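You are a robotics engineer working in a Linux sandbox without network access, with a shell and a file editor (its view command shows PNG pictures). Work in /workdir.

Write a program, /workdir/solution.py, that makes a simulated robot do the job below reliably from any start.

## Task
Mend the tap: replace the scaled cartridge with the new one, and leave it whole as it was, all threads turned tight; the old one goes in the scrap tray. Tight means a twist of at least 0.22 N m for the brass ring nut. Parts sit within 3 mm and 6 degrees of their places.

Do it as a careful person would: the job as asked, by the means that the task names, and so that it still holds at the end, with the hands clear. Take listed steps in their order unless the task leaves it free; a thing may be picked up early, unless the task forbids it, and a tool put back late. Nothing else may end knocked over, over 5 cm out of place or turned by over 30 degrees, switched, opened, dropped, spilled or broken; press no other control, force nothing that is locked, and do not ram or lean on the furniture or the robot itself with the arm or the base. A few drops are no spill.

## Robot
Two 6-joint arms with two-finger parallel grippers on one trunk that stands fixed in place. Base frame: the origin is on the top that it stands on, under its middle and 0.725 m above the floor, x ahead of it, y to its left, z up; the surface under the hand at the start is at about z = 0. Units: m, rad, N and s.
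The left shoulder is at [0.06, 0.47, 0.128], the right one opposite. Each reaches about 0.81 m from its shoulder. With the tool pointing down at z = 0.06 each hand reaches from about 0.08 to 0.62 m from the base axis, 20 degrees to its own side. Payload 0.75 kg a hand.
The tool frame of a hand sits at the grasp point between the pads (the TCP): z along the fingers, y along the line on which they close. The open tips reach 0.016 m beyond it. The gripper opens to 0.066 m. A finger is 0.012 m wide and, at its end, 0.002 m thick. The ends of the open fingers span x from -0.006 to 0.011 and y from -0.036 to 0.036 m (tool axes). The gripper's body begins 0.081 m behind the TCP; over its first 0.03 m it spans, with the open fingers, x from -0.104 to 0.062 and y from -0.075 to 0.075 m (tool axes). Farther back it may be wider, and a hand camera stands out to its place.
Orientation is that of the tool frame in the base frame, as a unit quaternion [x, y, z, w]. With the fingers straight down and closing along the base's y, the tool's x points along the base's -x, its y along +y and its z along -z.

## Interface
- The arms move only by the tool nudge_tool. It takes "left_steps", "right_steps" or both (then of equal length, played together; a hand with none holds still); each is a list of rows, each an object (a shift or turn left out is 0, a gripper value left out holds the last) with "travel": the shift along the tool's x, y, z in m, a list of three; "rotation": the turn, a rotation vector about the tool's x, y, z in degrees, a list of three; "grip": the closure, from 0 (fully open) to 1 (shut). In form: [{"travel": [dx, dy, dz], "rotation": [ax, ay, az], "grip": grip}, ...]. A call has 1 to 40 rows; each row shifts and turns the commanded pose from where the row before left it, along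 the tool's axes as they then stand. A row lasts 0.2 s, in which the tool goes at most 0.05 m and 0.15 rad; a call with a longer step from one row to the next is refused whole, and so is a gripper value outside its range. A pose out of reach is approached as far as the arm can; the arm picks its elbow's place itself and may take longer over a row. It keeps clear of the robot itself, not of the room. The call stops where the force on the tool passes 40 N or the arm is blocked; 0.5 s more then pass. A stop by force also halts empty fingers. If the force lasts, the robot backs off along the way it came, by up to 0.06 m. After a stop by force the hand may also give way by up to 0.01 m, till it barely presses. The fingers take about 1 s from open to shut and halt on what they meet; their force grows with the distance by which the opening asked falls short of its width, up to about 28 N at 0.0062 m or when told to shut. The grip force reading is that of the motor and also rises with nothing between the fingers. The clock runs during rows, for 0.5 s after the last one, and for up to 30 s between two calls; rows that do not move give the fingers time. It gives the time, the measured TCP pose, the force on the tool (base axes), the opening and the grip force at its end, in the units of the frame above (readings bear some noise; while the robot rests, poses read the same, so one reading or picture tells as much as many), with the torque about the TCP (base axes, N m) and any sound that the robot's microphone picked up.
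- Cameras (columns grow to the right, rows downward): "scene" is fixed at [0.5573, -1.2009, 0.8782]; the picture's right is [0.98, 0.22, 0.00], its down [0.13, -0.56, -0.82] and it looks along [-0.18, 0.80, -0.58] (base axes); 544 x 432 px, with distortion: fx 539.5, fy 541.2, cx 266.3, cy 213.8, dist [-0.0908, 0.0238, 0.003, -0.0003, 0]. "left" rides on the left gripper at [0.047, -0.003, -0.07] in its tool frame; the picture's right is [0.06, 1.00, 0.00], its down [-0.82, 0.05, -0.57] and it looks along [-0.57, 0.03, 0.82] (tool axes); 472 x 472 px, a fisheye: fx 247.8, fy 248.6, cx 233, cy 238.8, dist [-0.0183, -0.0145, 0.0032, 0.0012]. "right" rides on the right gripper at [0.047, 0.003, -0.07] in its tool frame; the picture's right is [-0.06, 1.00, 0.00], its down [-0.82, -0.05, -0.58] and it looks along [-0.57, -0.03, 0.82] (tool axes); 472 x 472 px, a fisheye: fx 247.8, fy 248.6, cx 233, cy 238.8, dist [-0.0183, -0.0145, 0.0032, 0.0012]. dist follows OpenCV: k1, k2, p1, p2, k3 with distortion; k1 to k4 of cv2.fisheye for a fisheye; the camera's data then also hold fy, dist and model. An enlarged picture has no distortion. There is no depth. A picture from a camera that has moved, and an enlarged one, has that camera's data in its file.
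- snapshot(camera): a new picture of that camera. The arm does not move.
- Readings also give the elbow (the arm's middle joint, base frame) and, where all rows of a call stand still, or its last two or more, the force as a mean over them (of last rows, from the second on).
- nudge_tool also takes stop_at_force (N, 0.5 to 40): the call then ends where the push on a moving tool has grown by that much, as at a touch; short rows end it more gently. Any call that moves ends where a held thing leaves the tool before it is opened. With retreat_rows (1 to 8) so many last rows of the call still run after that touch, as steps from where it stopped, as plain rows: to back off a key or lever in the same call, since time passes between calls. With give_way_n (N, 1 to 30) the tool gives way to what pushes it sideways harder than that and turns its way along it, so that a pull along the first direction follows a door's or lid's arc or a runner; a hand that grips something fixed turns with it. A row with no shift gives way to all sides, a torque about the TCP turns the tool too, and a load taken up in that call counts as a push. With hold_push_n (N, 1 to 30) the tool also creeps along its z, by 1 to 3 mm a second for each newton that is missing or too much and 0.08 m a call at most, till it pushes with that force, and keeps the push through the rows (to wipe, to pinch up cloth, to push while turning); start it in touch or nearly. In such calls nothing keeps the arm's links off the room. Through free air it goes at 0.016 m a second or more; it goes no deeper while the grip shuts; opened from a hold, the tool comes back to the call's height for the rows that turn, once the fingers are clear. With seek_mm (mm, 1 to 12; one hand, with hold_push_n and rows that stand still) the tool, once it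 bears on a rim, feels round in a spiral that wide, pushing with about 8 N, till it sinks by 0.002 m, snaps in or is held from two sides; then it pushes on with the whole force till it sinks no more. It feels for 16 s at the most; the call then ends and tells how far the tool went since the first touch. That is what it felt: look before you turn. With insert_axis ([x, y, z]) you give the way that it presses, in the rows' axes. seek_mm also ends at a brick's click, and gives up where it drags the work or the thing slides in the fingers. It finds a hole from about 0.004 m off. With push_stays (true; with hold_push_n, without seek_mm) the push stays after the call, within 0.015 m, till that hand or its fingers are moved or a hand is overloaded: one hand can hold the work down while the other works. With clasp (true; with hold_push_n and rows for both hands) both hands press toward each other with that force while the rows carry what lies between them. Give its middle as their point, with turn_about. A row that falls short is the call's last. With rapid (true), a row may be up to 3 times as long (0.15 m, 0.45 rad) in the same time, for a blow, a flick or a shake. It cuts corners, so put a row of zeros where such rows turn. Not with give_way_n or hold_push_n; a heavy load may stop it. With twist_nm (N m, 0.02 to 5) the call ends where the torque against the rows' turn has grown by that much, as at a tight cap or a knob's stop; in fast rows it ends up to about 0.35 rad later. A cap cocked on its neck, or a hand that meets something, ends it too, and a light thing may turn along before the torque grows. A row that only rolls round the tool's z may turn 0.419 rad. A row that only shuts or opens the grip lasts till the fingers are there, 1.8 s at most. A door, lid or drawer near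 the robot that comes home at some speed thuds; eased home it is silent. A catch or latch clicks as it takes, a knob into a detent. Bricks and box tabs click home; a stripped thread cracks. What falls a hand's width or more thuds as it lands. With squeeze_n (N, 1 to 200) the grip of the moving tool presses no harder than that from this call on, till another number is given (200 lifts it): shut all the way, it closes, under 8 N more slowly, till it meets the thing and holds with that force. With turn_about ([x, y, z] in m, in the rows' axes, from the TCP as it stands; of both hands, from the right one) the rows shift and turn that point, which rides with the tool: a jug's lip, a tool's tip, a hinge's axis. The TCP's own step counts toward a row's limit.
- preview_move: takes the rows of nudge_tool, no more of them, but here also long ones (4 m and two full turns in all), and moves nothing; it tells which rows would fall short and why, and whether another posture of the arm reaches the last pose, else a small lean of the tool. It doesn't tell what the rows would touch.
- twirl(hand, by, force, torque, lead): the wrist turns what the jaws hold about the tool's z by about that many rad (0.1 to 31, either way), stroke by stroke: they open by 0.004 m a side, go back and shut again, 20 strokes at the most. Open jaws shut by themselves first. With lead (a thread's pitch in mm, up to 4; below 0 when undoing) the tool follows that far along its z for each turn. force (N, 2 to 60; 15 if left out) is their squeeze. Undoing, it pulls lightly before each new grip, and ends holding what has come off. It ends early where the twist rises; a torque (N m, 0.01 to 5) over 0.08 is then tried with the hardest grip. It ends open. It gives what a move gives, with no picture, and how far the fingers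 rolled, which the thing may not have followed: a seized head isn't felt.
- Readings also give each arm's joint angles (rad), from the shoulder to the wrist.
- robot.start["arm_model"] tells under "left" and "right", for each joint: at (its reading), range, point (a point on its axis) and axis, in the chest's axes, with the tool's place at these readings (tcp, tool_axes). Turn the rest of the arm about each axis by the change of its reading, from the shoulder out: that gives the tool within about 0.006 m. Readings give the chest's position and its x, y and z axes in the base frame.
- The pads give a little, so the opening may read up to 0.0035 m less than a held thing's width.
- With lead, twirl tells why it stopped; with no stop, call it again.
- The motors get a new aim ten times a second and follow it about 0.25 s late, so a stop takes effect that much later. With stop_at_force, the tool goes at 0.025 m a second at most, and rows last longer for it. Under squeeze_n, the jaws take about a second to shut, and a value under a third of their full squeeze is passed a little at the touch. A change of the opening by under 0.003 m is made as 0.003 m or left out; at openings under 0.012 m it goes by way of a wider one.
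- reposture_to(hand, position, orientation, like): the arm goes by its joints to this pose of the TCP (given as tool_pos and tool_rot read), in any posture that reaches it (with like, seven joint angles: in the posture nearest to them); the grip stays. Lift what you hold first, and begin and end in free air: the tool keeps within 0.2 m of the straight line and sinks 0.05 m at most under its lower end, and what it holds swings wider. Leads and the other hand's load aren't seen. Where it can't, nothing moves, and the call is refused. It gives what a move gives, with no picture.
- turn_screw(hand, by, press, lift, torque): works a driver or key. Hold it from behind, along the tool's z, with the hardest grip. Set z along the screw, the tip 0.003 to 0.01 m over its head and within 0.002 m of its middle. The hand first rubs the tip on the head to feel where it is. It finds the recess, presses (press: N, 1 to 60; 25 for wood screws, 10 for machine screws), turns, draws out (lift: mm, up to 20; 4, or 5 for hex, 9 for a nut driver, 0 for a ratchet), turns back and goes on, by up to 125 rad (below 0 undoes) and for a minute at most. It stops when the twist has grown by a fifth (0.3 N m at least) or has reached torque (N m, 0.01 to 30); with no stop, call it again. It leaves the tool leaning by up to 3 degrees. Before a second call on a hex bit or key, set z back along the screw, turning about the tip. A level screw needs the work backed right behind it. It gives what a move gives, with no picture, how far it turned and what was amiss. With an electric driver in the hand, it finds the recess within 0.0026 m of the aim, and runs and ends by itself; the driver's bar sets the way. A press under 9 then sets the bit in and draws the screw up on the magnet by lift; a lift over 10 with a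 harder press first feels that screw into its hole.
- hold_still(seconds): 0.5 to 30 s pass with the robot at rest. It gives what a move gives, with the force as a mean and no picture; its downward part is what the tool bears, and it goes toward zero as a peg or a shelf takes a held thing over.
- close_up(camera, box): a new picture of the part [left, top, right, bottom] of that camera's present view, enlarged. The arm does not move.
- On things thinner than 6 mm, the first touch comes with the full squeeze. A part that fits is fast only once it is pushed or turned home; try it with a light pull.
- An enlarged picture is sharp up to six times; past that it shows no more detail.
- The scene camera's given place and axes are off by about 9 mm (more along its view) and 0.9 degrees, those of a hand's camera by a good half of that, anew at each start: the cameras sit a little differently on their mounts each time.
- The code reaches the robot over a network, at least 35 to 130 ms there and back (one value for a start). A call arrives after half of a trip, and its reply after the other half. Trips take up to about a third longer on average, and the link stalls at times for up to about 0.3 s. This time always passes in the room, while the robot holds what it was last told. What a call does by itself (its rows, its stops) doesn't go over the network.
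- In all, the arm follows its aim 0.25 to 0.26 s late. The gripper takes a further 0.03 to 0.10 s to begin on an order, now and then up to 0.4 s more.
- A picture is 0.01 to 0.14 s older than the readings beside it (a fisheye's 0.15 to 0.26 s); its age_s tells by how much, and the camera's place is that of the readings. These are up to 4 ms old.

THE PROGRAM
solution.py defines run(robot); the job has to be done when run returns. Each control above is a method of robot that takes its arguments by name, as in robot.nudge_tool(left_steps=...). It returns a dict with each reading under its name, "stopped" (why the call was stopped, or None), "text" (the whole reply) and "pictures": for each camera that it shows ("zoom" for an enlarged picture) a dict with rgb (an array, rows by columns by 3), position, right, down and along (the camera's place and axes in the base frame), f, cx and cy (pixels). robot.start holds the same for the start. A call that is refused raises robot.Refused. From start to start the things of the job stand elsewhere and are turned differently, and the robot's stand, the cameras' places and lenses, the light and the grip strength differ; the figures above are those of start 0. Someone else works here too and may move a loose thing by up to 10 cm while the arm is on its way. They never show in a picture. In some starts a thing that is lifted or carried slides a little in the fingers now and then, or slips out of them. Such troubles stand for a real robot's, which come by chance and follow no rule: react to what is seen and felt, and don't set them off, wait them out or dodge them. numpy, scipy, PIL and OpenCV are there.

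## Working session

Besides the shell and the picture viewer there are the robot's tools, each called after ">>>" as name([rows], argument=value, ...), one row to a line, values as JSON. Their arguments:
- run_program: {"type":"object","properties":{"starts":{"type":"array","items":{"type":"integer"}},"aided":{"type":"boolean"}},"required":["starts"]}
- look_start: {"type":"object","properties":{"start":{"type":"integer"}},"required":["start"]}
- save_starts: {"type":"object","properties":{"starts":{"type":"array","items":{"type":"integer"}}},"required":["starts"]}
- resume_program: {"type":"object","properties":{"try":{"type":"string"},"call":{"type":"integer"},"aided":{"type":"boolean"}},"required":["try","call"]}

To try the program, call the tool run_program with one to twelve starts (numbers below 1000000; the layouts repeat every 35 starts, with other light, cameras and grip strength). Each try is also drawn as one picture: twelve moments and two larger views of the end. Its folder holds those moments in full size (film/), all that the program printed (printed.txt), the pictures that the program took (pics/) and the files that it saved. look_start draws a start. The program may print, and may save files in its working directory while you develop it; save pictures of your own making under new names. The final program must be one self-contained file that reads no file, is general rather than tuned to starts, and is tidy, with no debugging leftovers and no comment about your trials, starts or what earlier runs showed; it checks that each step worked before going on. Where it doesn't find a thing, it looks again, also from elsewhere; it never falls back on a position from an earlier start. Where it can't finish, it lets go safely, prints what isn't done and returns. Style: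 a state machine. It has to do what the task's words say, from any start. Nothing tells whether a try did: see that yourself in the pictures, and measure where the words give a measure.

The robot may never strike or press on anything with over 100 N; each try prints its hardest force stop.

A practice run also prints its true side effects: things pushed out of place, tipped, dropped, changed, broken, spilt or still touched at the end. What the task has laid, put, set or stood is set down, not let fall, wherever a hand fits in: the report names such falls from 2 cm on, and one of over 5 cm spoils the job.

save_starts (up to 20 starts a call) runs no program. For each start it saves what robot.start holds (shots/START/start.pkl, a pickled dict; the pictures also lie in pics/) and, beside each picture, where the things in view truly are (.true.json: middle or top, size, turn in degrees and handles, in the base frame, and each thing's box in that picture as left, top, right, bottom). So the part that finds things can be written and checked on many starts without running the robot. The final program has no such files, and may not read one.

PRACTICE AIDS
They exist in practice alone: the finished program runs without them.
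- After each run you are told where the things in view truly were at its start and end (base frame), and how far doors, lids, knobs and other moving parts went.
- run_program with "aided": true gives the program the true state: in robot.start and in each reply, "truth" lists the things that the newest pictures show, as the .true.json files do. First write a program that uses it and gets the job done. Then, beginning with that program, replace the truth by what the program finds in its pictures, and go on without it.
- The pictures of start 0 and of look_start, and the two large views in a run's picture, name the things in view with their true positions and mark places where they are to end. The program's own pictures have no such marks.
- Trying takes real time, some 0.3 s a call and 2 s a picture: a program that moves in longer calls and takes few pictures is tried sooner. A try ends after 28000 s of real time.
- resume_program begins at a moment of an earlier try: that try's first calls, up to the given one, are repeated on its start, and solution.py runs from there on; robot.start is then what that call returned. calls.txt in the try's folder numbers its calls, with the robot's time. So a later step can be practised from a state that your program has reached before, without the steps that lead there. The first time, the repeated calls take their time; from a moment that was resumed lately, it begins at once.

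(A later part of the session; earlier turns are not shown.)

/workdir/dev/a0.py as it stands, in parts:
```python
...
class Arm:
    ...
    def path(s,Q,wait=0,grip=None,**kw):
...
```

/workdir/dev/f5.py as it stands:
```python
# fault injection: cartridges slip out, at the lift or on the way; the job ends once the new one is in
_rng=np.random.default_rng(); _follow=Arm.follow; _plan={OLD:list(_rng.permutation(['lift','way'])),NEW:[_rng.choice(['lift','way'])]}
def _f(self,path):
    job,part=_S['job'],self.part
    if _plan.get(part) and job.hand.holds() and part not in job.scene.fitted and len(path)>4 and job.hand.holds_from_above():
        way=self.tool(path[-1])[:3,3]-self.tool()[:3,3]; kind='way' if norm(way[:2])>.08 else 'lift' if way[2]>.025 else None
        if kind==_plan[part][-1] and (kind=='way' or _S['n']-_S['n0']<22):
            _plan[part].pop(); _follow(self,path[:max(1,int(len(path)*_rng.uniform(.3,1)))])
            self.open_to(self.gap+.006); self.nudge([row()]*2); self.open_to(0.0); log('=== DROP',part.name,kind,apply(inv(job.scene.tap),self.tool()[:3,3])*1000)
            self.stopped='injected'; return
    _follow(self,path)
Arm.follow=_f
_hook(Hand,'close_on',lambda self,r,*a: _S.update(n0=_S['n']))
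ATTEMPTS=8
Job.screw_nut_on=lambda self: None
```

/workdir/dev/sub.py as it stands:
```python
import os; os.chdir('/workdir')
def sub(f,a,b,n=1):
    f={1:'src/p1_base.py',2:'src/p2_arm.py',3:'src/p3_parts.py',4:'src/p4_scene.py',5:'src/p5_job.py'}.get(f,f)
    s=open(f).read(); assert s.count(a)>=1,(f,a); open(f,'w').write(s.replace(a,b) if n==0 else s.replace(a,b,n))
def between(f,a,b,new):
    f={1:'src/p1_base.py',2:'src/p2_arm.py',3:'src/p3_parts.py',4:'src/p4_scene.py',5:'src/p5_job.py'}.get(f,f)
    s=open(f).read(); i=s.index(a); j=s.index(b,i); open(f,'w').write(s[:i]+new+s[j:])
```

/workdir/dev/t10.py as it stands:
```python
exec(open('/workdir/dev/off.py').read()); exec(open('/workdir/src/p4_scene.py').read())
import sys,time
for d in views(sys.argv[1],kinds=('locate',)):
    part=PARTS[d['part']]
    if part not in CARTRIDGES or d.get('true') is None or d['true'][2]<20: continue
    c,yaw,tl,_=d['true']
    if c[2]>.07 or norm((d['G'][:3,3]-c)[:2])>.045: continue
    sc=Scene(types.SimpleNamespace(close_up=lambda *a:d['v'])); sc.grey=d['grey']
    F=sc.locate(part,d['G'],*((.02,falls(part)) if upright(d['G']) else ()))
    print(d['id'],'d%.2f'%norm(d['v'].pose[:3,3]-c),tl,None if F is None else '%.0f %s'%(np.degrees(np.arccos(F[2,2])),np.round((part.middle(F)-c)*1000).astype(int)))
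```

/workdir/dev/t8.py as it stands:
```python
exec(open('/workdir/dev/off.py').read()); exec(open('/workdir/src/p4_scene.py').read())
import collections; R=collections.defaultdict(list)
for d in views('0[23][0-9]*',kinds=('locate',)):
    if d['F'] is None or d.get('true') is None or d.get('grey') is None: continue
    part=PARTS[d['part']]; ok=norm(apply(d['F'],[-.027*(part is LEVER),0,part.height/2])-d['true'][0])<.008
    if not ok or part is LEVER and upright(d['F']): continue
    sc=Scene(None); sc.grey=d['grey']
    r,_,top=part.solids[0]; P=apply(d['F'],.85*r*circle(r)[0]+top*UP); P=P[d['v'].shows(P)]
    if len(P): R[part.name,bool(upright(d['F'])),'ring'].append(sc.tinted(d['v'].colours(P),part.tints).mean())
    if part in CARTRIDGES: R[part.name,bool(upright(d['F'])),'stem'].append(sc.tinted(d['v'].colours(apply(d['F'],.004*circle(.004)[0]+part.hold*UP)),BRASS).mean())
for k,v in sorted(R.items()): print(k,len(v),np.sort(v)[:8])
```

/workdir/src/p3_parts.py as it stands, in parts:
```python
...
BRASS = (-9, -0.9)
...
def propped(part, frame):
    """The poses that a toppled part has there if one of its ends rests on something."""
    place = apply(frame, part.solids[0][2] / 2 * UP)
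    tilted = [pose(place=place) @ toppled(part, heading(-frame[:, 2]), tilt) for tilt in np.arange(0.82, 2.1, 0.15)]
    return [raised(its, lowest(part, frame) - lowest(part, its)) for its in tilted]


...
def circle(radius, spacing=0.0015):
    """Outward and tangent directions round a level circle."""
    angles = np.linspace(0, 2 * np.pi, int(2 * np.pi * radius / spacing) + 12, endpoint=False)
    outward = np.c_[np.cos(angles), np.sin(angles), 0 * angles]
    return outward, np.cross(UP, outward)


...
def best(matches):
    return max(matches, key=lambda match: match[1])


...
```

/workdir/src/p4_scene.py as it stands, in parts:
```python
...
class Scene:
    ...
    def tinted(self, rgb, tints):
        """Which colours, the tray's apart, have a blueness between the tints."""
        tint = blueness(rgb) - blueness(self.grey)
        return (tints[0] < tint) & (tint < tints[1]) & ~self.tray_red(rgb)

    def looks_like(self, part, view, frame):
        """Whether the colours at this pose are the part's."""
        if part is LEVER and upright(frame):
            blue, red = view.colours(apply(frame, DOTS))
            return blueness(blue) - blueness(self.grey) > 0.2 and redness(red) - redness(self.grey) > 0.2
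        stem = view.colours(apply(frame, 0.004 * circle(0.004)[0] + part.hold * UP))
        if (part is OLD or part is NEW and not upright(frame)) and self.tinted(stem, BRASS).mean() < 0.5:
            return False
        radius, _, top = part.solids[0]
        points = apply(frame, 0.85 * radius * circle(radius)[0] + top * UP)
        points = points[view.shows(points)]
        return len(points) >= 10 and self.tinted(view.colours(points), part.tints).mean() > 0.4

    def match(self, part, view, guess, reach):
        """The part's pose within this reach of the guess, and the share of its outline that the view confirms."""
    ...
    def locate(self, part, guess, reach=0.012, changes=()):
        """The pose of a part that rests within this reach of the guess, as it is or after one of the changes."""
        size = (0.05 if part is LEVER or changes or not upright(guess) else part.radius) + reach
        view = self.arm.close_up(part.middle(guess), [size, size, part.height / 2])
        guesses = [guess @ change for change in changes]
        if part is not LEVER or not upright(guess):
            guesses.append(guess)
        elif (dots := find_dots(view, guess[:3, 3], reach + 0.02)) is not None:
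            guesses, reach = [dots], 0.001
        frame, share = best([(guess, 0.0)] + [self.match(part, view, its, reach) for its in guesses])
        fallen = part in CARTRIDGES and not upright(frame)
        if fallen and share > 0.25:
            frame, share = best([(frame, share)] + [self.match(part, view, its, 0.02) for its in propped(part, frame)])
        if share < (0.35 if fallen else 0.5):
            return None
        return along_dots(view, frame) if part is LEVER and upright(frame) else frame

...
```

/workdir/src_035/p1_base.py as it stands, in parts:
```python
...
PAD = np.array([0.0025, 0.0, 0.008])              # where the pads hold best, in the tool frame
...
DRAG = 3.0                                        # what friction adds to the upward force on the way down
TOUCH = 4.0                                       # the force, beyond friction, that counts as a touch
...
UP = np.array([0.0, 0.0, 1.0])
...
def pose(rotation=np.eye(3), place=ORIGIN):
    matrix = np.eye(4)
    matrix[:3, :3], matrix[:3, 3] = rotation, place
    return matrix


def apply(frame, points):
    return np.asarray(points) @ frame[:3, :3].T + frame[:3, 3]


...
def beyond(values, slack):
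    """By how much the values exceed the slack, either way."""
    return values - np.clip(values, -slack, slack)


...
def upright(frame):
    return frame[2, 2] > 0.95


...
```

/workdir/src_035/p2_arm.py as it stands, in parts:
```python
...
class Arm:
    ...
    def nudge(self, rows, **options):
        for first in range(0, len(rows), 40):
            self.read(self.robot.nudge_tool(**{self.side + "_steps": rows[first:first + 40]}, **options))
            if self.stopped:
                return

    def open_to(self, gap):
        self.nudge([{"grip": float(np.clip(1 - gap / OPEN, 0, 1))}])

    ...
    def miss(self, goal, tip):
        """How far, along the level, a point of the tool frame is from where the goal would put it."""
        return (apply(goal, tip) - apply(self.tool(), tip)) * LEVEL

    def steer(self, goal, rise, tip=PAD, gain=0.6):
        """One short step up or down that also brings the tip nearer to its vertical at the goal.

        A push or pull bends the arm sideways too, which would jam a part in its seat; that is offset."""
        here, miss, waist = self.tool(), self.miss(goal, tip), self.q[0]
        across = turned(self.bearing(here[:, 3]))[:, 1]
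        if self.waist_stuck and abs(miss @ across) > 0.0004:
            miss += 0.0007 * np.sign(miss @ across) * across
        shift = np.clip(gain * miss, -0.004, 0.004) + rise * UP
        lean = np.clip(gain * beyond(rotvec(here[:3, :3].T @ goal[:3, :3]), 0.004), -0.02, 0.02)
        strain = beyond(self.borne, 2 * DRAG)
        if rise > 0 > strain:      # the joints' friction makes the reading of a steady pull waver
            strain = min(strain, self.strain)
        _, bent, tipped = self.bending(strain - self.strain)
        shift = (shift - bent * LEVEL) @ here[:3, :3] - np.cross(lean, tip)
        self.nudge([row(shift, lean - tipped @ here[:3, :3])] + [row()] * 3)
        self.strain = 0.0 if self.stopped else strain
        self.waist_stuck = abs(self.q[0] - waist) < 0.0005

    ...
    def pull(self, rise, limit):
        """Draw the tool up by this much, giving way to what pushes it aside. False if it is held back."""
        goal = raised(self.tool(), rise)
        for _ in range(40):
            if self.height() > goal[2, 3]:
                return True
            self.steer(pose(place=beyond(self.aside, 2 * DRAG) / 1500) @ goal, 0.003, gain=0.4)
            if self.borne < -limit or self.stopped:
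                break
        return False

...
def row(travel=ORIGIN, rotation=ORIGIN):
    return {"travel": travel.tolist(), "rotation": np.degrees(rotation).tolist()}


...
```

```bash
cd /workdir && python - <<'E'
import sys; sys.path.insert(0,'dev')
from sub import *
sub(4,"self.tinted(stem, BRASS).mean() < 0.5","self.tinted(stem, BRASS).mean() < 0.2")
sub(4,'''        points = apply(frame, 0.85 * radius * circle(radius)[0] + top * UP)
''','''        points = apply(frame, 0.85 * radius * circle(radius)[0] + (1.0 if upright(frame) else 0.75) * top * UP)
''')
sub(4,'''            frame, share = best([(frame, share)] + [self.match(part, view, its, 0.02) for its in propped(part, frame)])
''','''            tilted = best(self.match(part, view, its, 0.02) for its in propped(part, frame))
            frame, share = tilted if tilted[1] > share + 0.05 else (frame, share)
''')
E
sed -i 's/+top\*UP); P=/+(1 if upright(d["F"]) else .75)*top*UP); P=/' dev/t8.py; python dev/t8.py | grep False; sed -i "s/>.045: continue/>.045 or not upright(d['G']) and norm(part.middle(d['G'])-c)>.013: continue/" dev/t10.py; python dev/t10.py '03[56]*' | paste - - - 
```

```text
('brass ring nut', False, 'ring') 15 [0.78 0.85 0.89 0.9  0.92 0.93 0.94 0.95]
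('chrome dome', False, 'ring') 10 [0.64 0.92 0.94 0.94 0.98 0.99 0.99 1.  ]
('new cartridge', False, 'ring') 63 [0.58 0.62 0.62 0.64 0.65 0.66 0.68 0.68]
('new cartridge', False, 'stem') 63 [0.5  0.5  0.57 0.57 0.61 0.61 0.61 0.61]
('scaled cartridge', False, 'ring') 23 [0.64 0.66 0.67 0.68 0.68 0.69 0.69 0.69]
('scaled cartridge', False, 'stem') 23 [0.5  0.5  0.54 0.54 0.71 0.71 0.75 0.75]
('tap lever', False, 'ring') 18 [0.83 0.95 0.99 1.   1.   1.   1.   1.  ]
035/46:335 d0.36 72 90 [-3  5 -7]	035/46:337 d0.27 72 88 [ 3  2 -8]	035/46:343 d0.16 72 71 [ 0  1 -2]
035/46:375 d0.36 72 82 [-1  2 -1]	035/46:377 d0.27 72 82 [ 1  2 -5]	035/46:403 d0.16 71 None
035/46:443 d0.30 70 114 [  0  -2 -10]	035/46:445 d0.27 70 108 [ 0  4 -8]	035/46:447 d0.27 70 86 [  4   3 -12]
035/46:482 d0.33 70 69 [ 0  1 -1]	035/46:486 d0.31 70 None	035/46:488 d0.27 70 73 [ 0  2 -4]
035/46:500 d0.16 70 70 [ 2 -1 -5]	036/46:311 d0.31 90 87 [ 1  0 -2]	036/46:313 d0.28 90 91 [0 0 0]
036/46:315 d0.28 90 89 [ 0  1 -1]	036/46:321 d0.17 90 90 [-1  2 -4]	036/46:326 d0.31 90 94 [ 0  1 -1]
036/46:328 d0.28 90 89 [ 1  2 -5]	036/46:330 d0.27 90 89 [ 1  1 -1]	036/46:375 d0.16 90 88 [ 1  0 -1]
036/46:380 d0.15 90 90 [ 2 -1  0]	036/46:529 d0.33 90 88 [-1  2 -3]	036/46:531 d0.28 90 92 [-1  1  0]
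036/46:533 d0.28 90 90 [-1  2 -1]	036/46:536 d0.31 90 98 [-1  2 -2]	036/46:539 d0.31 90 90 [-1  1 -1]
036/46:542 d0.34 90 87 [-1  1 -1]	036/46:544 d0.28 90 91 [ 0  1 -1]	036/46:546 d0.28 90 90 [-1  1 -1]
036/46:550 d0.17 90 88 [ 0  1 -3]	036/46:554 d0.31 90 88 [ 0  1 -1]	036/46:556 d0.28 90 91 [ 0  1 -1]
036/46:570 d0.31 90 89 [-1  1  1]	036/46:575 d0.31 90 89 [0 1 0]	036/46:577 d0.28 90 89 [ 0  2 -3]
036/46:579 d0.28 90 90 [-1  2 -1]	036/46:589 d0.16 90 89 [-1  2 -3]	036/46:593 d0.31 90 86 [-1  1  2]
036/46:598 d0.31 90 91 [-1  2  0]	036/46:600 d0.28 90 91 [ 0  1 -1]	036/46:602 d0.28 90 90 [ 0  2 -1]
036/46:644 d0.16 90 87 [ 1 -1 -1]	036/46:649 d0.15 90 89 [ 2 -1  0]	036/55:310 d0.29 77 80 [ 1 -1  4]
036/55:312 d0.25 77 77 [1 0 3]	036/55:352 d0.29 77 73 [0 0 2]	036/55:354 d0.25 77 77 [ 0 -1  4]
036/55:393 d0.29 77 73 [1 0 1]	036/55:395 d0.25 77 115 [ 2 -1 -2]	036/55:425 d0.29 77 107 [ 2  2 -4]
036/55:427 d0.25 77 79 [ 1 -1  3]		
```

```bash
cd /workdir && python - <<'E'
import sys; sys.path.insert(0,'dev')
from sub import *
sub(3,"np.arange(0.82, 2.1, 0.15)","np.arange(0.77, 1.6, 0.1)")
sub(3,"The poses that a toppled part has there if one of its ends rests on something.","The poses that a toppled cartridge has there if its stem rests on something.")
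sub('dev/f5.py',"<22)","<32)")
sub('dev/f5.py',"self.open_to(self.gap+.006); self.nudge([row()]*2)","self.open_to(self.gap+.015); self.nudge([row()]*3)")
E
grep -l "tap is not where it was" runs/0[23]*/log.txt; grep -h "TROUBLE" runs/02[2-5]*/log.txt runs/030*/log.txt runs/035*/log.txt | cut -d' ' -f3- | sed 's/ gap.*//; s/in row [0-9]*//' | cut -c1-70 | sort | uniq -c | sort -rn; tools/mk dev/f5.py
```

```text
runs/022_start5/log.txt
runs/022_start6/log.txt
runs/023_start11/log.txt
runs/023_start14/log.txt
runs/024_start27/log.txt
runs/025_start32/log.txt
     21 the tap is not where it was
     10 stopped  (right hand): the held thing left the tool; the commanded pos
      6 the tap lever was not where it had been
      5 the tap was not found again
      5 the tap lever was not found
      5 the new cartridge was not found
      4 the new cartridge was not where it had been
      4 the brass ring nut lay badly in the fingers
      3 the views of the plate do not agree
      3 the fingers met something over the scaled cartridge
      3 the brass ring nut was not where it had been
      2 the scaled cartridge was not where it had been
      2 the fingers did not get the new cartridge
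      1 the new cartridge did not go in
      1 the lever was not in line with the spout
      1 the fingers slid off the nut
      1 the chrome dome did not go in
      1 a pose is out of reach
```

>>> run_program(starts=[55,56,57,59,61,63], aided=true)

```text
start 55: the program ran to its end; ended at 860 s after 572 calls; force stops 0; side effects: none; picture: runs/037_start55/film.png
truly, at the start (base frame, m): mixer tap body middle [0.334, -0.348, 0.06], turned -21.0 degrees; new cartridge middle [0.379, -0.154, 0.044], turned 11.0 degrees; chrome dome middle [0.345, -0.319, 0.109], turned -21.0 degrees; tap lever middle [0.336, -0.344, 0.133], turned -21.0 degrees; scrap tray top [0.165, -0.164, 0.016], turned -98.0 degrees; utility room door lever middle [0.416, 0.479, 0.296], turned to -0.0 degrees (shut 0.0, open 40.0); utility room door middle [0.613, 0.69, 0.274], turned to 88.0 degrees (shut 0.0, open 100.0); plumbing board middle [0.359, -0.271, 0.006], turned -48.0 degrees
truly, at the end (base frame, m): mixer tap body middle [0.334, -0.348, 0.06], turned -21.0 degrees; new cartridge middle [0.345, -0.319, 0.106], turned -10.0 degrees; brass ring nut middle [0.518, -0.501, 0.019], turned -82.0 degrees; chrome dome middle [0.484, -0.399, 0.024], turned -38.0 degrees; tap lever middle [0.394, -0.477, 0.024], turned -91.0 degrees; scaled cartridge middle [0.165, -0.162, 0.048], turned 21.0 degrees; scrap tray top [0.165, -0.164, 0.016], turned -98.0 degrees; utility room door lever middle [0.416, 0.479, 0.296], turned to -0.0 degrees (shut 0.0, open 40.0); plumbing board middle [0.359, -0.271, 0.006], turned -48.0 degrees; scrap tray middle [0.165, -0.164, 0.025], turned -98.0 degrees; tap leaflet middle [0.547, -0.053, 0.133], turned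 -46.0 degrees; utility room door middle [0.613, 0.69, 0.274], turned to 88.0 degrees (shut 0.0, open 100.0)
truly, parts that move: utility room door lever turns from 0 (shut) to 40 (open) degrees: -0 at the start, -0 to -0 on the way, -0 at the end; utility room door turns from 0 (shut) to 100 (open) degrees: 88 at the start, 88 to 88 on the way, 88 at the end
The tap is mended, and the scaled cartridge is in the scrap tray.

start 56: the program ran to its end; ended at 543 s after 356 calls; force stops 0; side effects: none; picture: runs/037_start56/film.png
truly, at the start (base frame, m): mixer tap body middle [0.301, -0.079, 0.06], turned -49.0 degrees; new cartridge middle [0.348, 0.114, 0.044], turned 84.0 degrees; chrome dome middle [0.325, -0.058, 0.109], turned -49.0 degrees; tap lever middle [0.305, -0.075, 0.133], turned -49.0 degrees; scrap tray top [0.2, 0.155, 0.016], turned -81.0 degrees; scrap tray middle [0.2, 0.155, 0.025], turned -81.0 degrees; plumbing board middle [0.292, -0.001, 0.006], turned -88.0 degrees; tap leaflet middle [0.584, -0.101, 0.133], turned -92.0 degrees
truly, at the end (base frame, m): mixer tap body middle [0.302, -0.078, 0.06], turned -49.0 degrees; new cartridge middle [0.348, 0.114, 0.044], turned 84.0 degrees; brass ring nut middle [0.206, -0.198, 0.019], turned -75.0 degrees; chrome dome middle [0.386, -0.205, 0.024], turned -67.0 degrees; tap lever middle [0.268, -0.238, 0.024], turned -42.0 degrees; scaled cartridge middle [0.336, -0.28, 0.044], turned -70.0 degrees; scrap tray top [0.2, 0.155, 0.016], turned -81.0 degrees; tap leaflet middle [0.584, -0.101, 0.133], turned -92.0 degrees; plumbing board middle [0.292, 0.0, 0.006], turned -88.0 degrees; scrap tray middle [0.2, 0.155, 0.025], turned -81.0 degrees
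Not done: the step 'scrap old cartridge' and all after it, because row 1 steps farther than a row can; nothing moved.

start 57: the program ran to its end; ended at 766 s after 530 calls; force stops 0; side effects: none; picture: runs/037_start57/film.png
truly, at the start (base frame, m): mixer tap body middle [0.336, -0.251, 0.06], turned -40.0 degrees; new cartridge middle [0.267, -0.088, 0.044], turned -106.0 degrees; chrome dome middle [0.357, -0.227, 0.109], turned -40.0 degrees; tap lever middle [0.339, -0.247, 0.133], turned -40.0 degrees; scrap tray top [0.119, -0.118, 0.016], turned -49.0 degrees; utility room door lever middle [0.416, 0.479, 0.296], turned to -0.0 degrees (shut 0.0, open 40.0); utility room door middle [0.613, 0.69, 0.274], turned to 88.0 degrees (shut 0.0, open 100.0); plumbing board middle [0.321, -0.273, 0.006], turned -49.0 degrees
truly, at the end (base frame, m): mixer tap body middle [0.336, -0.251, 0.06], turned -40.0 degrees; new cartridge middle [0.357, -0.226, 0.106], turned -130.0 degrees; brass ring nut middle [0.406, -0.467, 0.019], turned -106.0 degrees; chrome dome middle [0.442, -0.362, 0.024], turned -62.0 degrees; tap lever middle [0.314, -0.398, 0.024], turned -74.0 degrees; scaled cartridge middle [0.12, -0.118, 0.048], turned 2.0 degrees; scrap tray top [0.119, -0.118, 0.016], turned -49.0 degrees; utility room door lever middle [0.416, 0.479, 0.296], turned to -0.0 degrees (shut 0.0, open 40.0); plumbing board middle [0.321, -0.273, 0.006], turned -49.0 degrees; tap leaflet middle [0.499, -0.04, 0.133], turned -46.0 degrees; scrap tray middle [0.119, -0.118, 0.025], turned -49.0 degrees; utility room door middle [0.613, 0.69, 0.274], turned to 88.0 degrees (shut 0.0, open 100.0)
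truly, parts that move: utility room door lever turns from 0 (shut) to 40 (open) degrees: -0 at the start, -0 to -0 on the way, -0 at the end; utility room door turns from 0 (shut) to 100 (open) degrees: 88 at the start, 88 to 88 on the way, 88 at the end
The tap is mended, and the scaled cartridge is in the scrap tray.

start 59: the program ran to its end; ended at 652 s after 443 calls; force stops 0; side effects: none; picture: runs/037_start59/film.png
truly, at the start (base frame, m): mixer tap body middle [0.349, -0.302, 0.06], turned 14.0 degrees; new cartridge middle [0.25, -0.167, 0.044], turned -31.0 degrees; chrome dome middle [0.342, -0.271, 0.109], turned 14.0 degrees; tap lever middle [0.348, -0.298, 0.133], turned 14.0 degrees; scrap tray top [0.112, -0.115, 0.016], turned -44.0 degrees; utility room door lever middle [0.416, 0.479, 0.296], turned to -0.0 degrees (shut 0.0, open 40.0); utility room door middle [0.613, 0.69, 0.274], turned to 88.0 degrees (shut 0.0, open 100.0); plumbing board middle [0.327, -0.253, 0.006], turned -44.0 degrees
truly, at the end (base frame, m): mixer tap body middle [0.349, -0.302, 0.06], turned 14.0 degrees; new cartridge middle [0.341, -0.271, 0.106], turned -54.0 degrees; brass ring nut middle [0.465, -0.52, 0.019], turned -54.0 degrees; chrome dome middle [0.187, -0.248, 0.024], turned 43.0 degrees; tap lever middle [0.428, -0.427, 0.024], turned -83.0 degrees; scaled cartridge middle [0.112, -0.114, 0.048], turned 61.0 degrees; scrap tray top [0.112, -0.115, 0.016], turned -44.0 degrees; utility room door lever middle [0.416, 0.479, 0.296], turned to -0.0 degrees (shut 0.0, open 40.0); plumbing board middle [0.327, -0.253, 0.006], turned -44.0 degrees; tap leaflet middle [0.566, -0.094, 0.133], turned -48.0 degrees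; scrap tray middle [0.112, -0.115, 0.025], turned -44.0 degrees; utility room door middle [0.613, 0.69, 0.274], turned to 88.0 degrees (shut 0.0, open 100.0)
truly, parts that move: utility room door lever turns from 0 (shut) to 40 (open) degrees: -0 at the start, -0 to -0 on the way, -0 at the end; utility room door turns from 0 (shut) to 100 (open) degrees: 88 at the start, 88 to 88 on the way, 88 at the end
The tap is mended, and the scaled cartridge is in the scrap tray.

start 61: the program ran to its end; ended at 1323 s after 899 calls; force stops 0; side effects: none; picture: runs/037_start61/film.png
truly, at the start (base frame, m): mixer tap body middle [0.359, -0.338, 0.06], turned -46.0 degrees; new cartridge middle [0.266, -0.192, 0.044], turned -51.0 degrees; chrome dome middle [0.381, -0.316, 0.109], turned -46.0 degrees; tap lever middle [0.362, -0.335, 0.133], turned -46.0 degrees; scrap tray top [0.11, -0.103, 0.016], turned -45.0 degrees; utility room door lever middle [0.416, 0.479, 0.296], turned to -0.0 degrees (shut 0.0, open 40.0); plumbing board middle [0.322, -0.246, 0.006], turned -45.0 degrees; utility room door middle [0.613, 0.69, 0.274], turned to 88.0 degrees (shut 0.0, open 100.0); scrap tray middle [0.11, -0.103, 0.025], turned -45.0 degrees
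truly, at the end (base frame, m): mixer tap body middle [0.358, -0.338, 0.06], turned -46.0 degrees; new cartridge middle [0.266, -0.192, 0.044], turned -51.0 degrees; brass ring nut middle [0.174, -0.23, 0.019], turned -40.0 degrees; chrome dome middle [0.525, -0.389, 0.024], turned -62.0 degrees; tap lever middle [0.424, -0.462, 0.024], turned -89.0 degrees; scaled cartridge middle [0.331, -0.134, 0.029], turned 3.0 degrees; scrap tray top [0.11, -0.103, 0.016], turned -45.0 degrees; utility room door lever middle [0.416, 0.479, 0.296], turned to -0.0 degrees (shut 0.0, open 40.0); plumbing board middle [0.322, -0.246, 0.006], turned -45.0 degrees; tap leaflet middle [0.526, -0.039, 0.133], turned -46.0 degrees; utility room door middle [0.613, 0.69, 0.274], turned to 88.0 degrees (shut 0.0, open 100.0); scrap tray middle [0.11, -0.103, 0.025], turned -45.0 degrees
truly, parts that move: utility room door lever turns from 0 (shut) to 40 (open) degrees: -0 at the start, -0 to -0 on the way, -0 at the end; utility room door turns from 0 (shut) to 100 (open) degrees: 88 at the start, 88 to 88 on the way, 88 at the end
Not done: the step 'scrap old cartridge' and all after it, because the fingers did not get the scaled cartridge.

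start 63: the program ran to its end; ended at 648 s after 454 calls; force stops 0; side effects: none; picture: runs/037_start63/film.png
truly, at the start (base frame, m): mixer tap body middle [0.324, -0.064, 0.06], turned -87.0 degrees; new cartridge middle [0.369, 0.103, 0.044], turned -36.0 degrees; chrome dome middle [0.356, -0.063, 0.109], turned -87.0 degrees; tap lever middle [0.329, -0.064, 0.133], turned -87.0 degrees; scrap tray top [0.216, 0.134, 0.016], turned -68.0 degrees; scrap tray middle [0.216, 0.134, 0.025], turned -68.0 degrees; plumbing board middle [0.294, -0.075, 0.006], turned -84.0 degrees; tap leaflet middle [0.595, -0.043, 0.133], turned -91.0 degrees
truly, at the end (base frame, m): mixer tap body middle [0.324, -0.065, 0.06], turned -87.0 degrees; new cartridge middle [0.355, -0.064, 0.106], turned -66.0 degrees; brass ring nut middle [0.405, -0.251, 0.019], turned -135.0 degrees; chrome dome middle [0.22, -0.162, 0.024], turned -76.0 degrees; tap lever middle [0.292, -0.236, 0.024], turned -43.0 degrees; scaled cartridge middle [0.218, 0.132, 0.048], turned -68.0 degrees; scrap tray top [0.216, 0.134, 0.016], turned -68.0 degrees; plumbing board middle [0.294, -0.075, 0.006], turned -84.0 degrees; tap leaflet middle [0.595, -0.043, 0.133], turned -91.0 degrees; scrap tray middle [0.216, 0.134, 0.025], turned -68.0 degrees
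The tap is mended, and the scaled cartridge is in the scrap tray.
```

```bash
cd /workdir; for s in 55 57 59 63; do echo == $s; tools/lc 037 $s 250 | grep -E "DROP|TROUBLE" | cut -c1-70 | paste - -; done; echo; tools/lc 037 56 285 | cut -c1-110 | head -24; echo; tools/lc 037 61 280 | grep -v tray | cut -c1-105 | head -64
```

```text
== 55
352 === DROP NEW way [75.4 11.6 214.2] 	352 TROUBLE injected gap 0.0 
== 57
349 TROUBLE the fingers did not get the NEW gap 0.0 	366 TROUBLE the NEW was not where it had been gap 0.0659 
395 === DROP NEW lift [69.9 226.6 92.1] 	395 TROUBLE injected gap 0.0 
469 TROUBLE the NEW did not go in gap 0.0108 	
== 59
345 === DROP NEW lift [122.5 63.3 92.3] 	345 TROUBLE injected gap 0.0 
== 63
363 === DROP NEW lift [19.6 159.8 75.1] 	363 TROUBLE injected gap 0.0107 

317 STOP stopped in row 4: the arm was blocked 
317 pull OLD False fz -31.2 side 20 
318 hand OLD [29.4 0.1 52.9] d [4.8 0.1 -3.4] [-0.2 5.5 0.1] 0.66 0.0107 err [-0.5 0.2 1.7] tilt 6/9 
332 hand OLD [39. 0.2 47.8] d [9.6 0.1 -5.1] [-0.1 10.2 0.] 0.69 0.0107 err [-0.2 -0.7 0.1] tilt 9/12 
348 touch tip [-131.7 -174.7 13.5] fz 11.76 
353 locate OLD [-138.3 -174.7 11.8] 0.79 err [-1.1 -1.3 -0.7] tilt 0/0 
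356 end cpu 6 drag [1.8 2.5 3.1] 

312 pull OLD True fz -17.1 side 5 
314 hand OLD [1.8 0.5 63.6] d [0.1 0.5 0.1] [-0. 0.1 -0.] 0.65 0.0105 err [-0.3 -0.8 0.4] tilt 2/2 
316 HEARD thud fz -1.9 
318 === DROP OLD way [-33.6 290.2 205.9] 
318 TROUBLE injected gap 0.0 
(1x) 327 locate OLD None 0.3 TRUE at [-4.4 234. 29.] tilt 90 
328 locate OLD [-27.2 252.6 28.8] 0.67 err [1.8 2.6 0.3] tilt 89/90 
330 locate OLD [-27.9 253.1 29.8] 0.69 err [0.9 2.3 1.] tilt 90/90 
336 locate OLD [-27.7 253.4 29.3] 0.75 err [0.9 2.7 0.8] tilt 89/90 
372 touch tip [111.6 189.9 28.7] fz 7.89 
378 locate OLD [116. 190.1 30.1] 0.74 err [2.2 2.5 0.8] tilt 91/90 
383 locate OLD [113.8 190.6 27.2] 0.8 err [0.6 1.4 -0.7] tilt 88/90 
420 touch tip [111.9 189.6 27.9] fz 8.99 
425 locate OLD [112.4 189.7 28.6] 0.81 err [0.6 0.7 0.6] tilt 88/90 
428 locate OLD [112.1 190.2 28.2] 0.8 err [0.1 0.9 0.5] tilt 88/90 
468 touch tip [111.5 190. 27.7] fz 9.06 
473 locate OLD [111.6 192.4 28.7] 0.81 err [1.1 1.2 0.9] tilt 88/90 
476 locate OLD [111.6 192.5 28.1] 0.78 err [1. 1.2 0.5] tilt 88/90 
513 touch tip [112.3 188.8 28.8] fz 10.67 
518 locate OLD [111.3 190.5 28.6] 0.78 err [0.8 0.5 0.7] tilt 88/90 
518 TROUBLE the OLD could not be stood up gap 0.0658 
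531 locate OLD [111.4 190.7 27.9] 0.79 err [0.8 0.8 0.1] tilt 88/90 
567 touch tip [112. 189.4 27.5] fz 9.11 
572 locate OLD [111.5 192.4 28.9] 0.82 err [0.9 1.1 0.9] tilt 88/90 
575 locate OLD [111.5 192.1 28.6] 0.81 err [1.2 0.9 0.8] tilt 88/90 
613 touch tip [112.4 188.6 28.9] fz 9.1 
618 locate OLD [112.1 190.3 28.4] 0.77 err [0.9 1. 0.5] tilt 88/90 
621 locate OLD [112. 190. 28.1] 0.83 err [1. 0.8 0.4] tilt 88/90 
658 touch tip [112.2 188.6 27.7] fz 8.57 
664 locate OLD [112.5 191.1 28.7] 0.78 err [0.5 0.9 0.8] tilt 88/90 
667 locate OLD [112.5 191.1 28.2] 0.77 err [0.6 0.9 0.6] tilt 87/90 
698 STOP stopped in row 4: the held thing left the tool 
698 touch tip [112. 189.7 59.3] fz 3.15 
698 TROUBLE the OLD could not be set down gap 0.0 
(18x) 763 locate OLD None 0.23 TRUE at [90.7 166. 29.] tilt 90 
763 TROUBLE the OLD was not found gap 0.066 
(3x) 780 locate OLD None 0.55 TRUE at [90.8 165.6 29.] tilt 90 
781 locate OLD [3.3 -11.4 102.2] 0.51 err [49.1 -197.8 102.2] tilt 23/90 
(3x) 794 locate OLD None 0.49 TRUE at [90.7 165.5 29.] tilt 90 
798 locate OLD [-0.4 -3.6 89.2] 0.57 err [49.1 -185.8 91.7] tilt 0/90 
798 TROUBLE the OLD was not where it had been gap 0.066 
822 TROUBLE the fingers did not get the OLD gap 0.0 
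(2x) 835 locate OLD None 0.44 TRUE at [90.5 165.6 29.] tilt 90 
839 locate OLD [-0.4 -3.5 89.1] 0.6 err [49.2 -185.8 91.6] tilt 0/90 
857 TROUBLE the fingers did not get the OLD gap 0.0 
(2x) 870 locate OLD None 0.4 TRUE at [90.5 165.6 29.] tilt 90 
874 locate OLD [-0.3 -3.5 89.1] 0.57 err [49.1 -185.5 91.6] tilt 0/90 
893 TROUBLE the fingers did not get the OLD gap 0.0 
899 end cpu 61 drag [2.1 2.7 3.1] 
```

```bash
cd /workdir && tools/tr 037 56 292 332; tail -5 runs/037_start56/calls.txt | cut -c1-250; python - <<'E'
import pickle,numpy as np
np.set_printoptions(precision=2,suppress=True)
T,W=pickle.load(open('/workdir/runs/037_start56/trace.pkl','rb'))
for d in T[330:]:
    if 'q' in d and d['n'] not in range(338,348): print(d['n'],d['fn'][-4:],d['q'])
E
```

```text
292 pull/steer 0.7 0.3 128.8 F -5 -0 -18 tz5 r1 g10.7
293 pull/steer 2.7 0.1 129.8 F 2 -0 -8 tz6 r1 g10.7
294 pull/steer 2.7 0.1 129.8 F 3 1 -11 tz3 r1 g10.7
295 pull/steer 2.7 0.1 129.8 F 5 -0 -14 tz3 r1 g10.7
296 pull/steer 2.7 0.1 129.9 F 6 -0 -17 tz5 r1 g10.7
297 pull/steer 2.7 0.1 129.9 F 8 0 -22 tz0 r1 g10.7
298 pull/steer 2.7 0.1 129.9 F 9 0 -18 tz-7 r1 g10.7
299 pull/steer 2.7 0.2 130.0 F 8 -0 -21 tz0 r1 g10.7
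300 pull/steer 2.7 0.1 130.6 F 7 -0 -25 tz2 r1 g10.7
301 pull/steer 2.8 0.2 130.8 F 12 -0 -21 tz8 r2 g10.7
302 pull/steer 2.8 0.2 130.9 F 6 0 -25 tz-8 r2 g10.7
303 pull/steer 2.9 0.4 131.8 F 9 1 -27 tz-10 r2 g10.7
304 pull/steer 2.9 0.6 131.9 F 12 0 -24 tz-2 r2 g10.7
305 pull/steer 2.9 0.6 132.1 F 9 -0 -28 tz-6 r2 g10.7
306 pull/steer 3.4 0.6 134.0 F 12 -0 -26 tz2 r2 g10.7
307 pull/steer 3.2 0.5 134.8 F 9 -0 -30 tz4 r2 g10.7
308 pull/steer 3.5 0.5 135.6 F 16 -0 -27 tz-5 r2 g10.7
309 pull/steer 3.6 0.6 135.8 F 13 -0 -31 tz0 r2 g10.7
310 pull/steer 4.3 0.5 139.4 F 10 -0 -31 tz3 r2 g10.7
311 pull/steer 4.4 0.5 139.7 F 17 -0 -28 tz-3 r2 g10.7
312 pull/steer 4.8 0.7 141.1 F 12 -1 -32 tz-5 r2 g10.7
313 pull/steer 6.3 0.4 145.0 F 15 -1 -29 tz8 r2 g10.7
314 pull/steer 6.3 0.4 145.1 F 18 -1 -29 tz6 r2 g10.7
315 pull/steer 6.3 0.4 145.4 F 18 -1 -32 tz-12 r2 g10.7
316 pull/steer 7.5 0.6 149.3 F 19 -0 -31 tz-11 r1 g10.7
317 pull/steer 9.0 0.2 152.5 F 21 -1 -30 tz-2 r2 g10.7
318 close_up
319 ease/steer 24.0 -2.4 155.3 F -10 -2 10 tz4 r2 g10.8
329 move/_f 25.5 1.1 190.5 F 0 0 -4 tz-3 r2 g10.7
330 move/_f -106.6 -191.2 203.1 F 6 0 1 tz5 r0 g10.7
331 move/_f -111.0 -192.4 146.4 F -0 -2 3 tz5 r1 g10.7
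332 close_up
333 move/_f -110.6 -190.2 132.5 F 6 -1 -1 tz5 r2 g10.7
334 descen/steer -110.3 -190.0 130.3 F 3 0 1 tz0 r1 g10.7
335 descen/steer -110.3 -189.9 126.4 F 0 1 3 tz-2 r1 g10.7
336 descen/steer -110.6 -189.7 122.7 F -0 1 3 tz-4 r1 g10.7
337 descen/steer -111.1 -189.3 117.6 F 0 2 3 tz-6 r0 g10.7
338 descen/steer -111.4 -189.0 112.5 F -0 1 3 tz-1 r-0 g10.7
339 descen/steer -110.2 -192.0 107.3 F 0 1 3 tz-5 r-2 g10.7
340 descen/steer -109.4 -192.6 102.4 F 0 -0 2 tz3 r-2 g10.7
341 descen/steer -109.7 -191.9 96.6 F 1 -1 3 tz7 r-1 g10.7
343 539.2 s nudge_tool
344 539.3 s close_up
345 540.2 s nudge_tool
346 542.4 s nudge_tool
347 543.3 s nudge_tool
348 ['descend', '_st', 'steer', 'nudge'] [ 0.59 -0.22  2.57 -0.    0.06  0.06]
349 ['ease', '_st', 'steer', 'nudge'] [ 0.59 -0.23  2.57  0.02  0.12  0.03]
350 ['set_down', 'let_go', 'open_to', 'nudge'] [ 0.59 -0.23  2.57  0.02  0.13  0.03]
351 ['move', '_f', 'follow', 'nudge'] [ 0.59 -0.38  2.47  0.02  0.4   0.04]
352 ['set_down', 'let_go', 'open_to', 'nudge'] [ 0.59 -0.38  2.47  0.02  0.4   0.04]
354 ['back_off', 'let_go', 'open_to', 'nudge'] [ 0.59 -0.38  2.47  0.02  0.4   0.04]
355 ['move', '_f', 'follow', 'nudge'] [ 0.59 -0.48  2.33  0.04  0.65  0.02]
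356 ['back_off', 'let_go', 'open_to', 'nudge'] [ 0.59 -0.48  2.33  0.04  0.65  0.02]
```

```bash
cd /workdir && python - <<'E'
import sys; sys.path.insert(0,'dev')
from sub import *
sub(2,'''            self.steer(pose(place=beyond(self.aside, 2 * DRAG) / 1500) @ goal, 0.003, gain=0.4)
''','''            give = beyond(self.aside, TOUCH) / 1000 - beyond(self.miss(goal, PAD), 0.001)
            self.steer(pose(place=give) @ goal, 0.003, gain=0.4)
''')
sub(2,'''        strain = beyond(self.borne, 2 * DRAG)
''','''        strain = 0.0 if self.stopped else np.clip(beyond(self.borne, 2 * DRAG), self.strain - 15, self.strain + 15)
''')
E
tools/lc 037 57 325 | grep -v tray | cut -c1-110; tools/vw 037 61:383,428,781,798 57:445,469
```

```text
328 locate OLD [-69.4 251. 16.4] 0.8 err [1. 0.5 -0.1] tilt 0/0 
334 locate NEW [46.4 158.1 12.1] 0.82 err [0.6 -0.5 -0.4] tilt 0/0 
349 TROUBLE the fingers did not get the NEW gap 0.0 
(2x) 363 locate NEW None 0.34 TRUE at [68.6 228.9 44.] tilt 0 
364 locate NEW [68.3 228.1 12.1] 0.67 err [0.4 -0.7 -0.4] tilt 0/0 
366 locate NEW [68.4 228.2 12.] 0.68 err [0.4 -0.5 -0.5] tilt 0/0 
366 TROUBLE the NEW was not where it had been gap 0.0659 
376 locate NEW [71.2 228.7 12.4] 0.82 err [0.2 -0. -0.1] tilt 0/0 
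395 === DROP NEW lift [69.9 226.6 92.1] 
395 TROUBLE injected gap 0.0 
(5x) 411 locate NEW None 0.26 TRUE at [65.8 225.7 44.] tilt 0 
412 locate NEW [65.8 224.5 12.2] 0.79 err [0.9 -0.8 -0.3] tilt 0/0 
414 locate NEW [66. 225. 12.] 0.71 err [0.7 -0.3 -0.5] tilt 0/0 
418 locate NEW [65.9 225.3 12.2] 0.84 err [0.3 -0.3 -0.3] tilt 0/0 
435 hand NEW [3. 0.7 62.8] d [-0.2 0.7 -1.4] [-0.2 -0.9 -0.] 0.89 0.0105 err [0.5 -1.2 0.9] tilt 1/2 
439 hand NEW [2.9 0.4 62.8] d [-0.1 -0.2 -0.] [-0. 0. -0.] 0.84 0.0108 err [0.6 -0.2 0.3] tilt 0/0 
461 touch tip [1.5 -0.6 106.3] fz 9.84 
463 STOP stopped in row 10: it sank and bears again, or is held from two sides 
463 SEEK -> [1.6 -0.3 87.6] 
469 touch tip [2.3 -0.7 84.2] fz 17.59 
469 TROUBLE the NEW did not go in gap 0.0108 
490 pull NEW True fz -10.9 side 6 
495 hand NEW [6.5 0.2 60.6] d [3.7 -0.3 -2.2] [0. 4.6 -0.] 0.68 0.0108 err [1.3 -0.4 1.9] tilt 3/2 
509 touch tip [0.4 -0.4 108.6] fz 7.95 
511 STOP stopped in row 10: it sank and bears again, or is held from two sides 
511 SEEK -> [-2.3 0.2 76.2] 
517 touch tip [-0.3 -0.5 75.7] fz 21.51 
530 locate NEW [-1.5 -0.3 73.9] 0.75 err [0.4 -0.7 -0.6] tilt 0/0 
530 end cpu 26 drag [2.7 3.2 3.7] 
```

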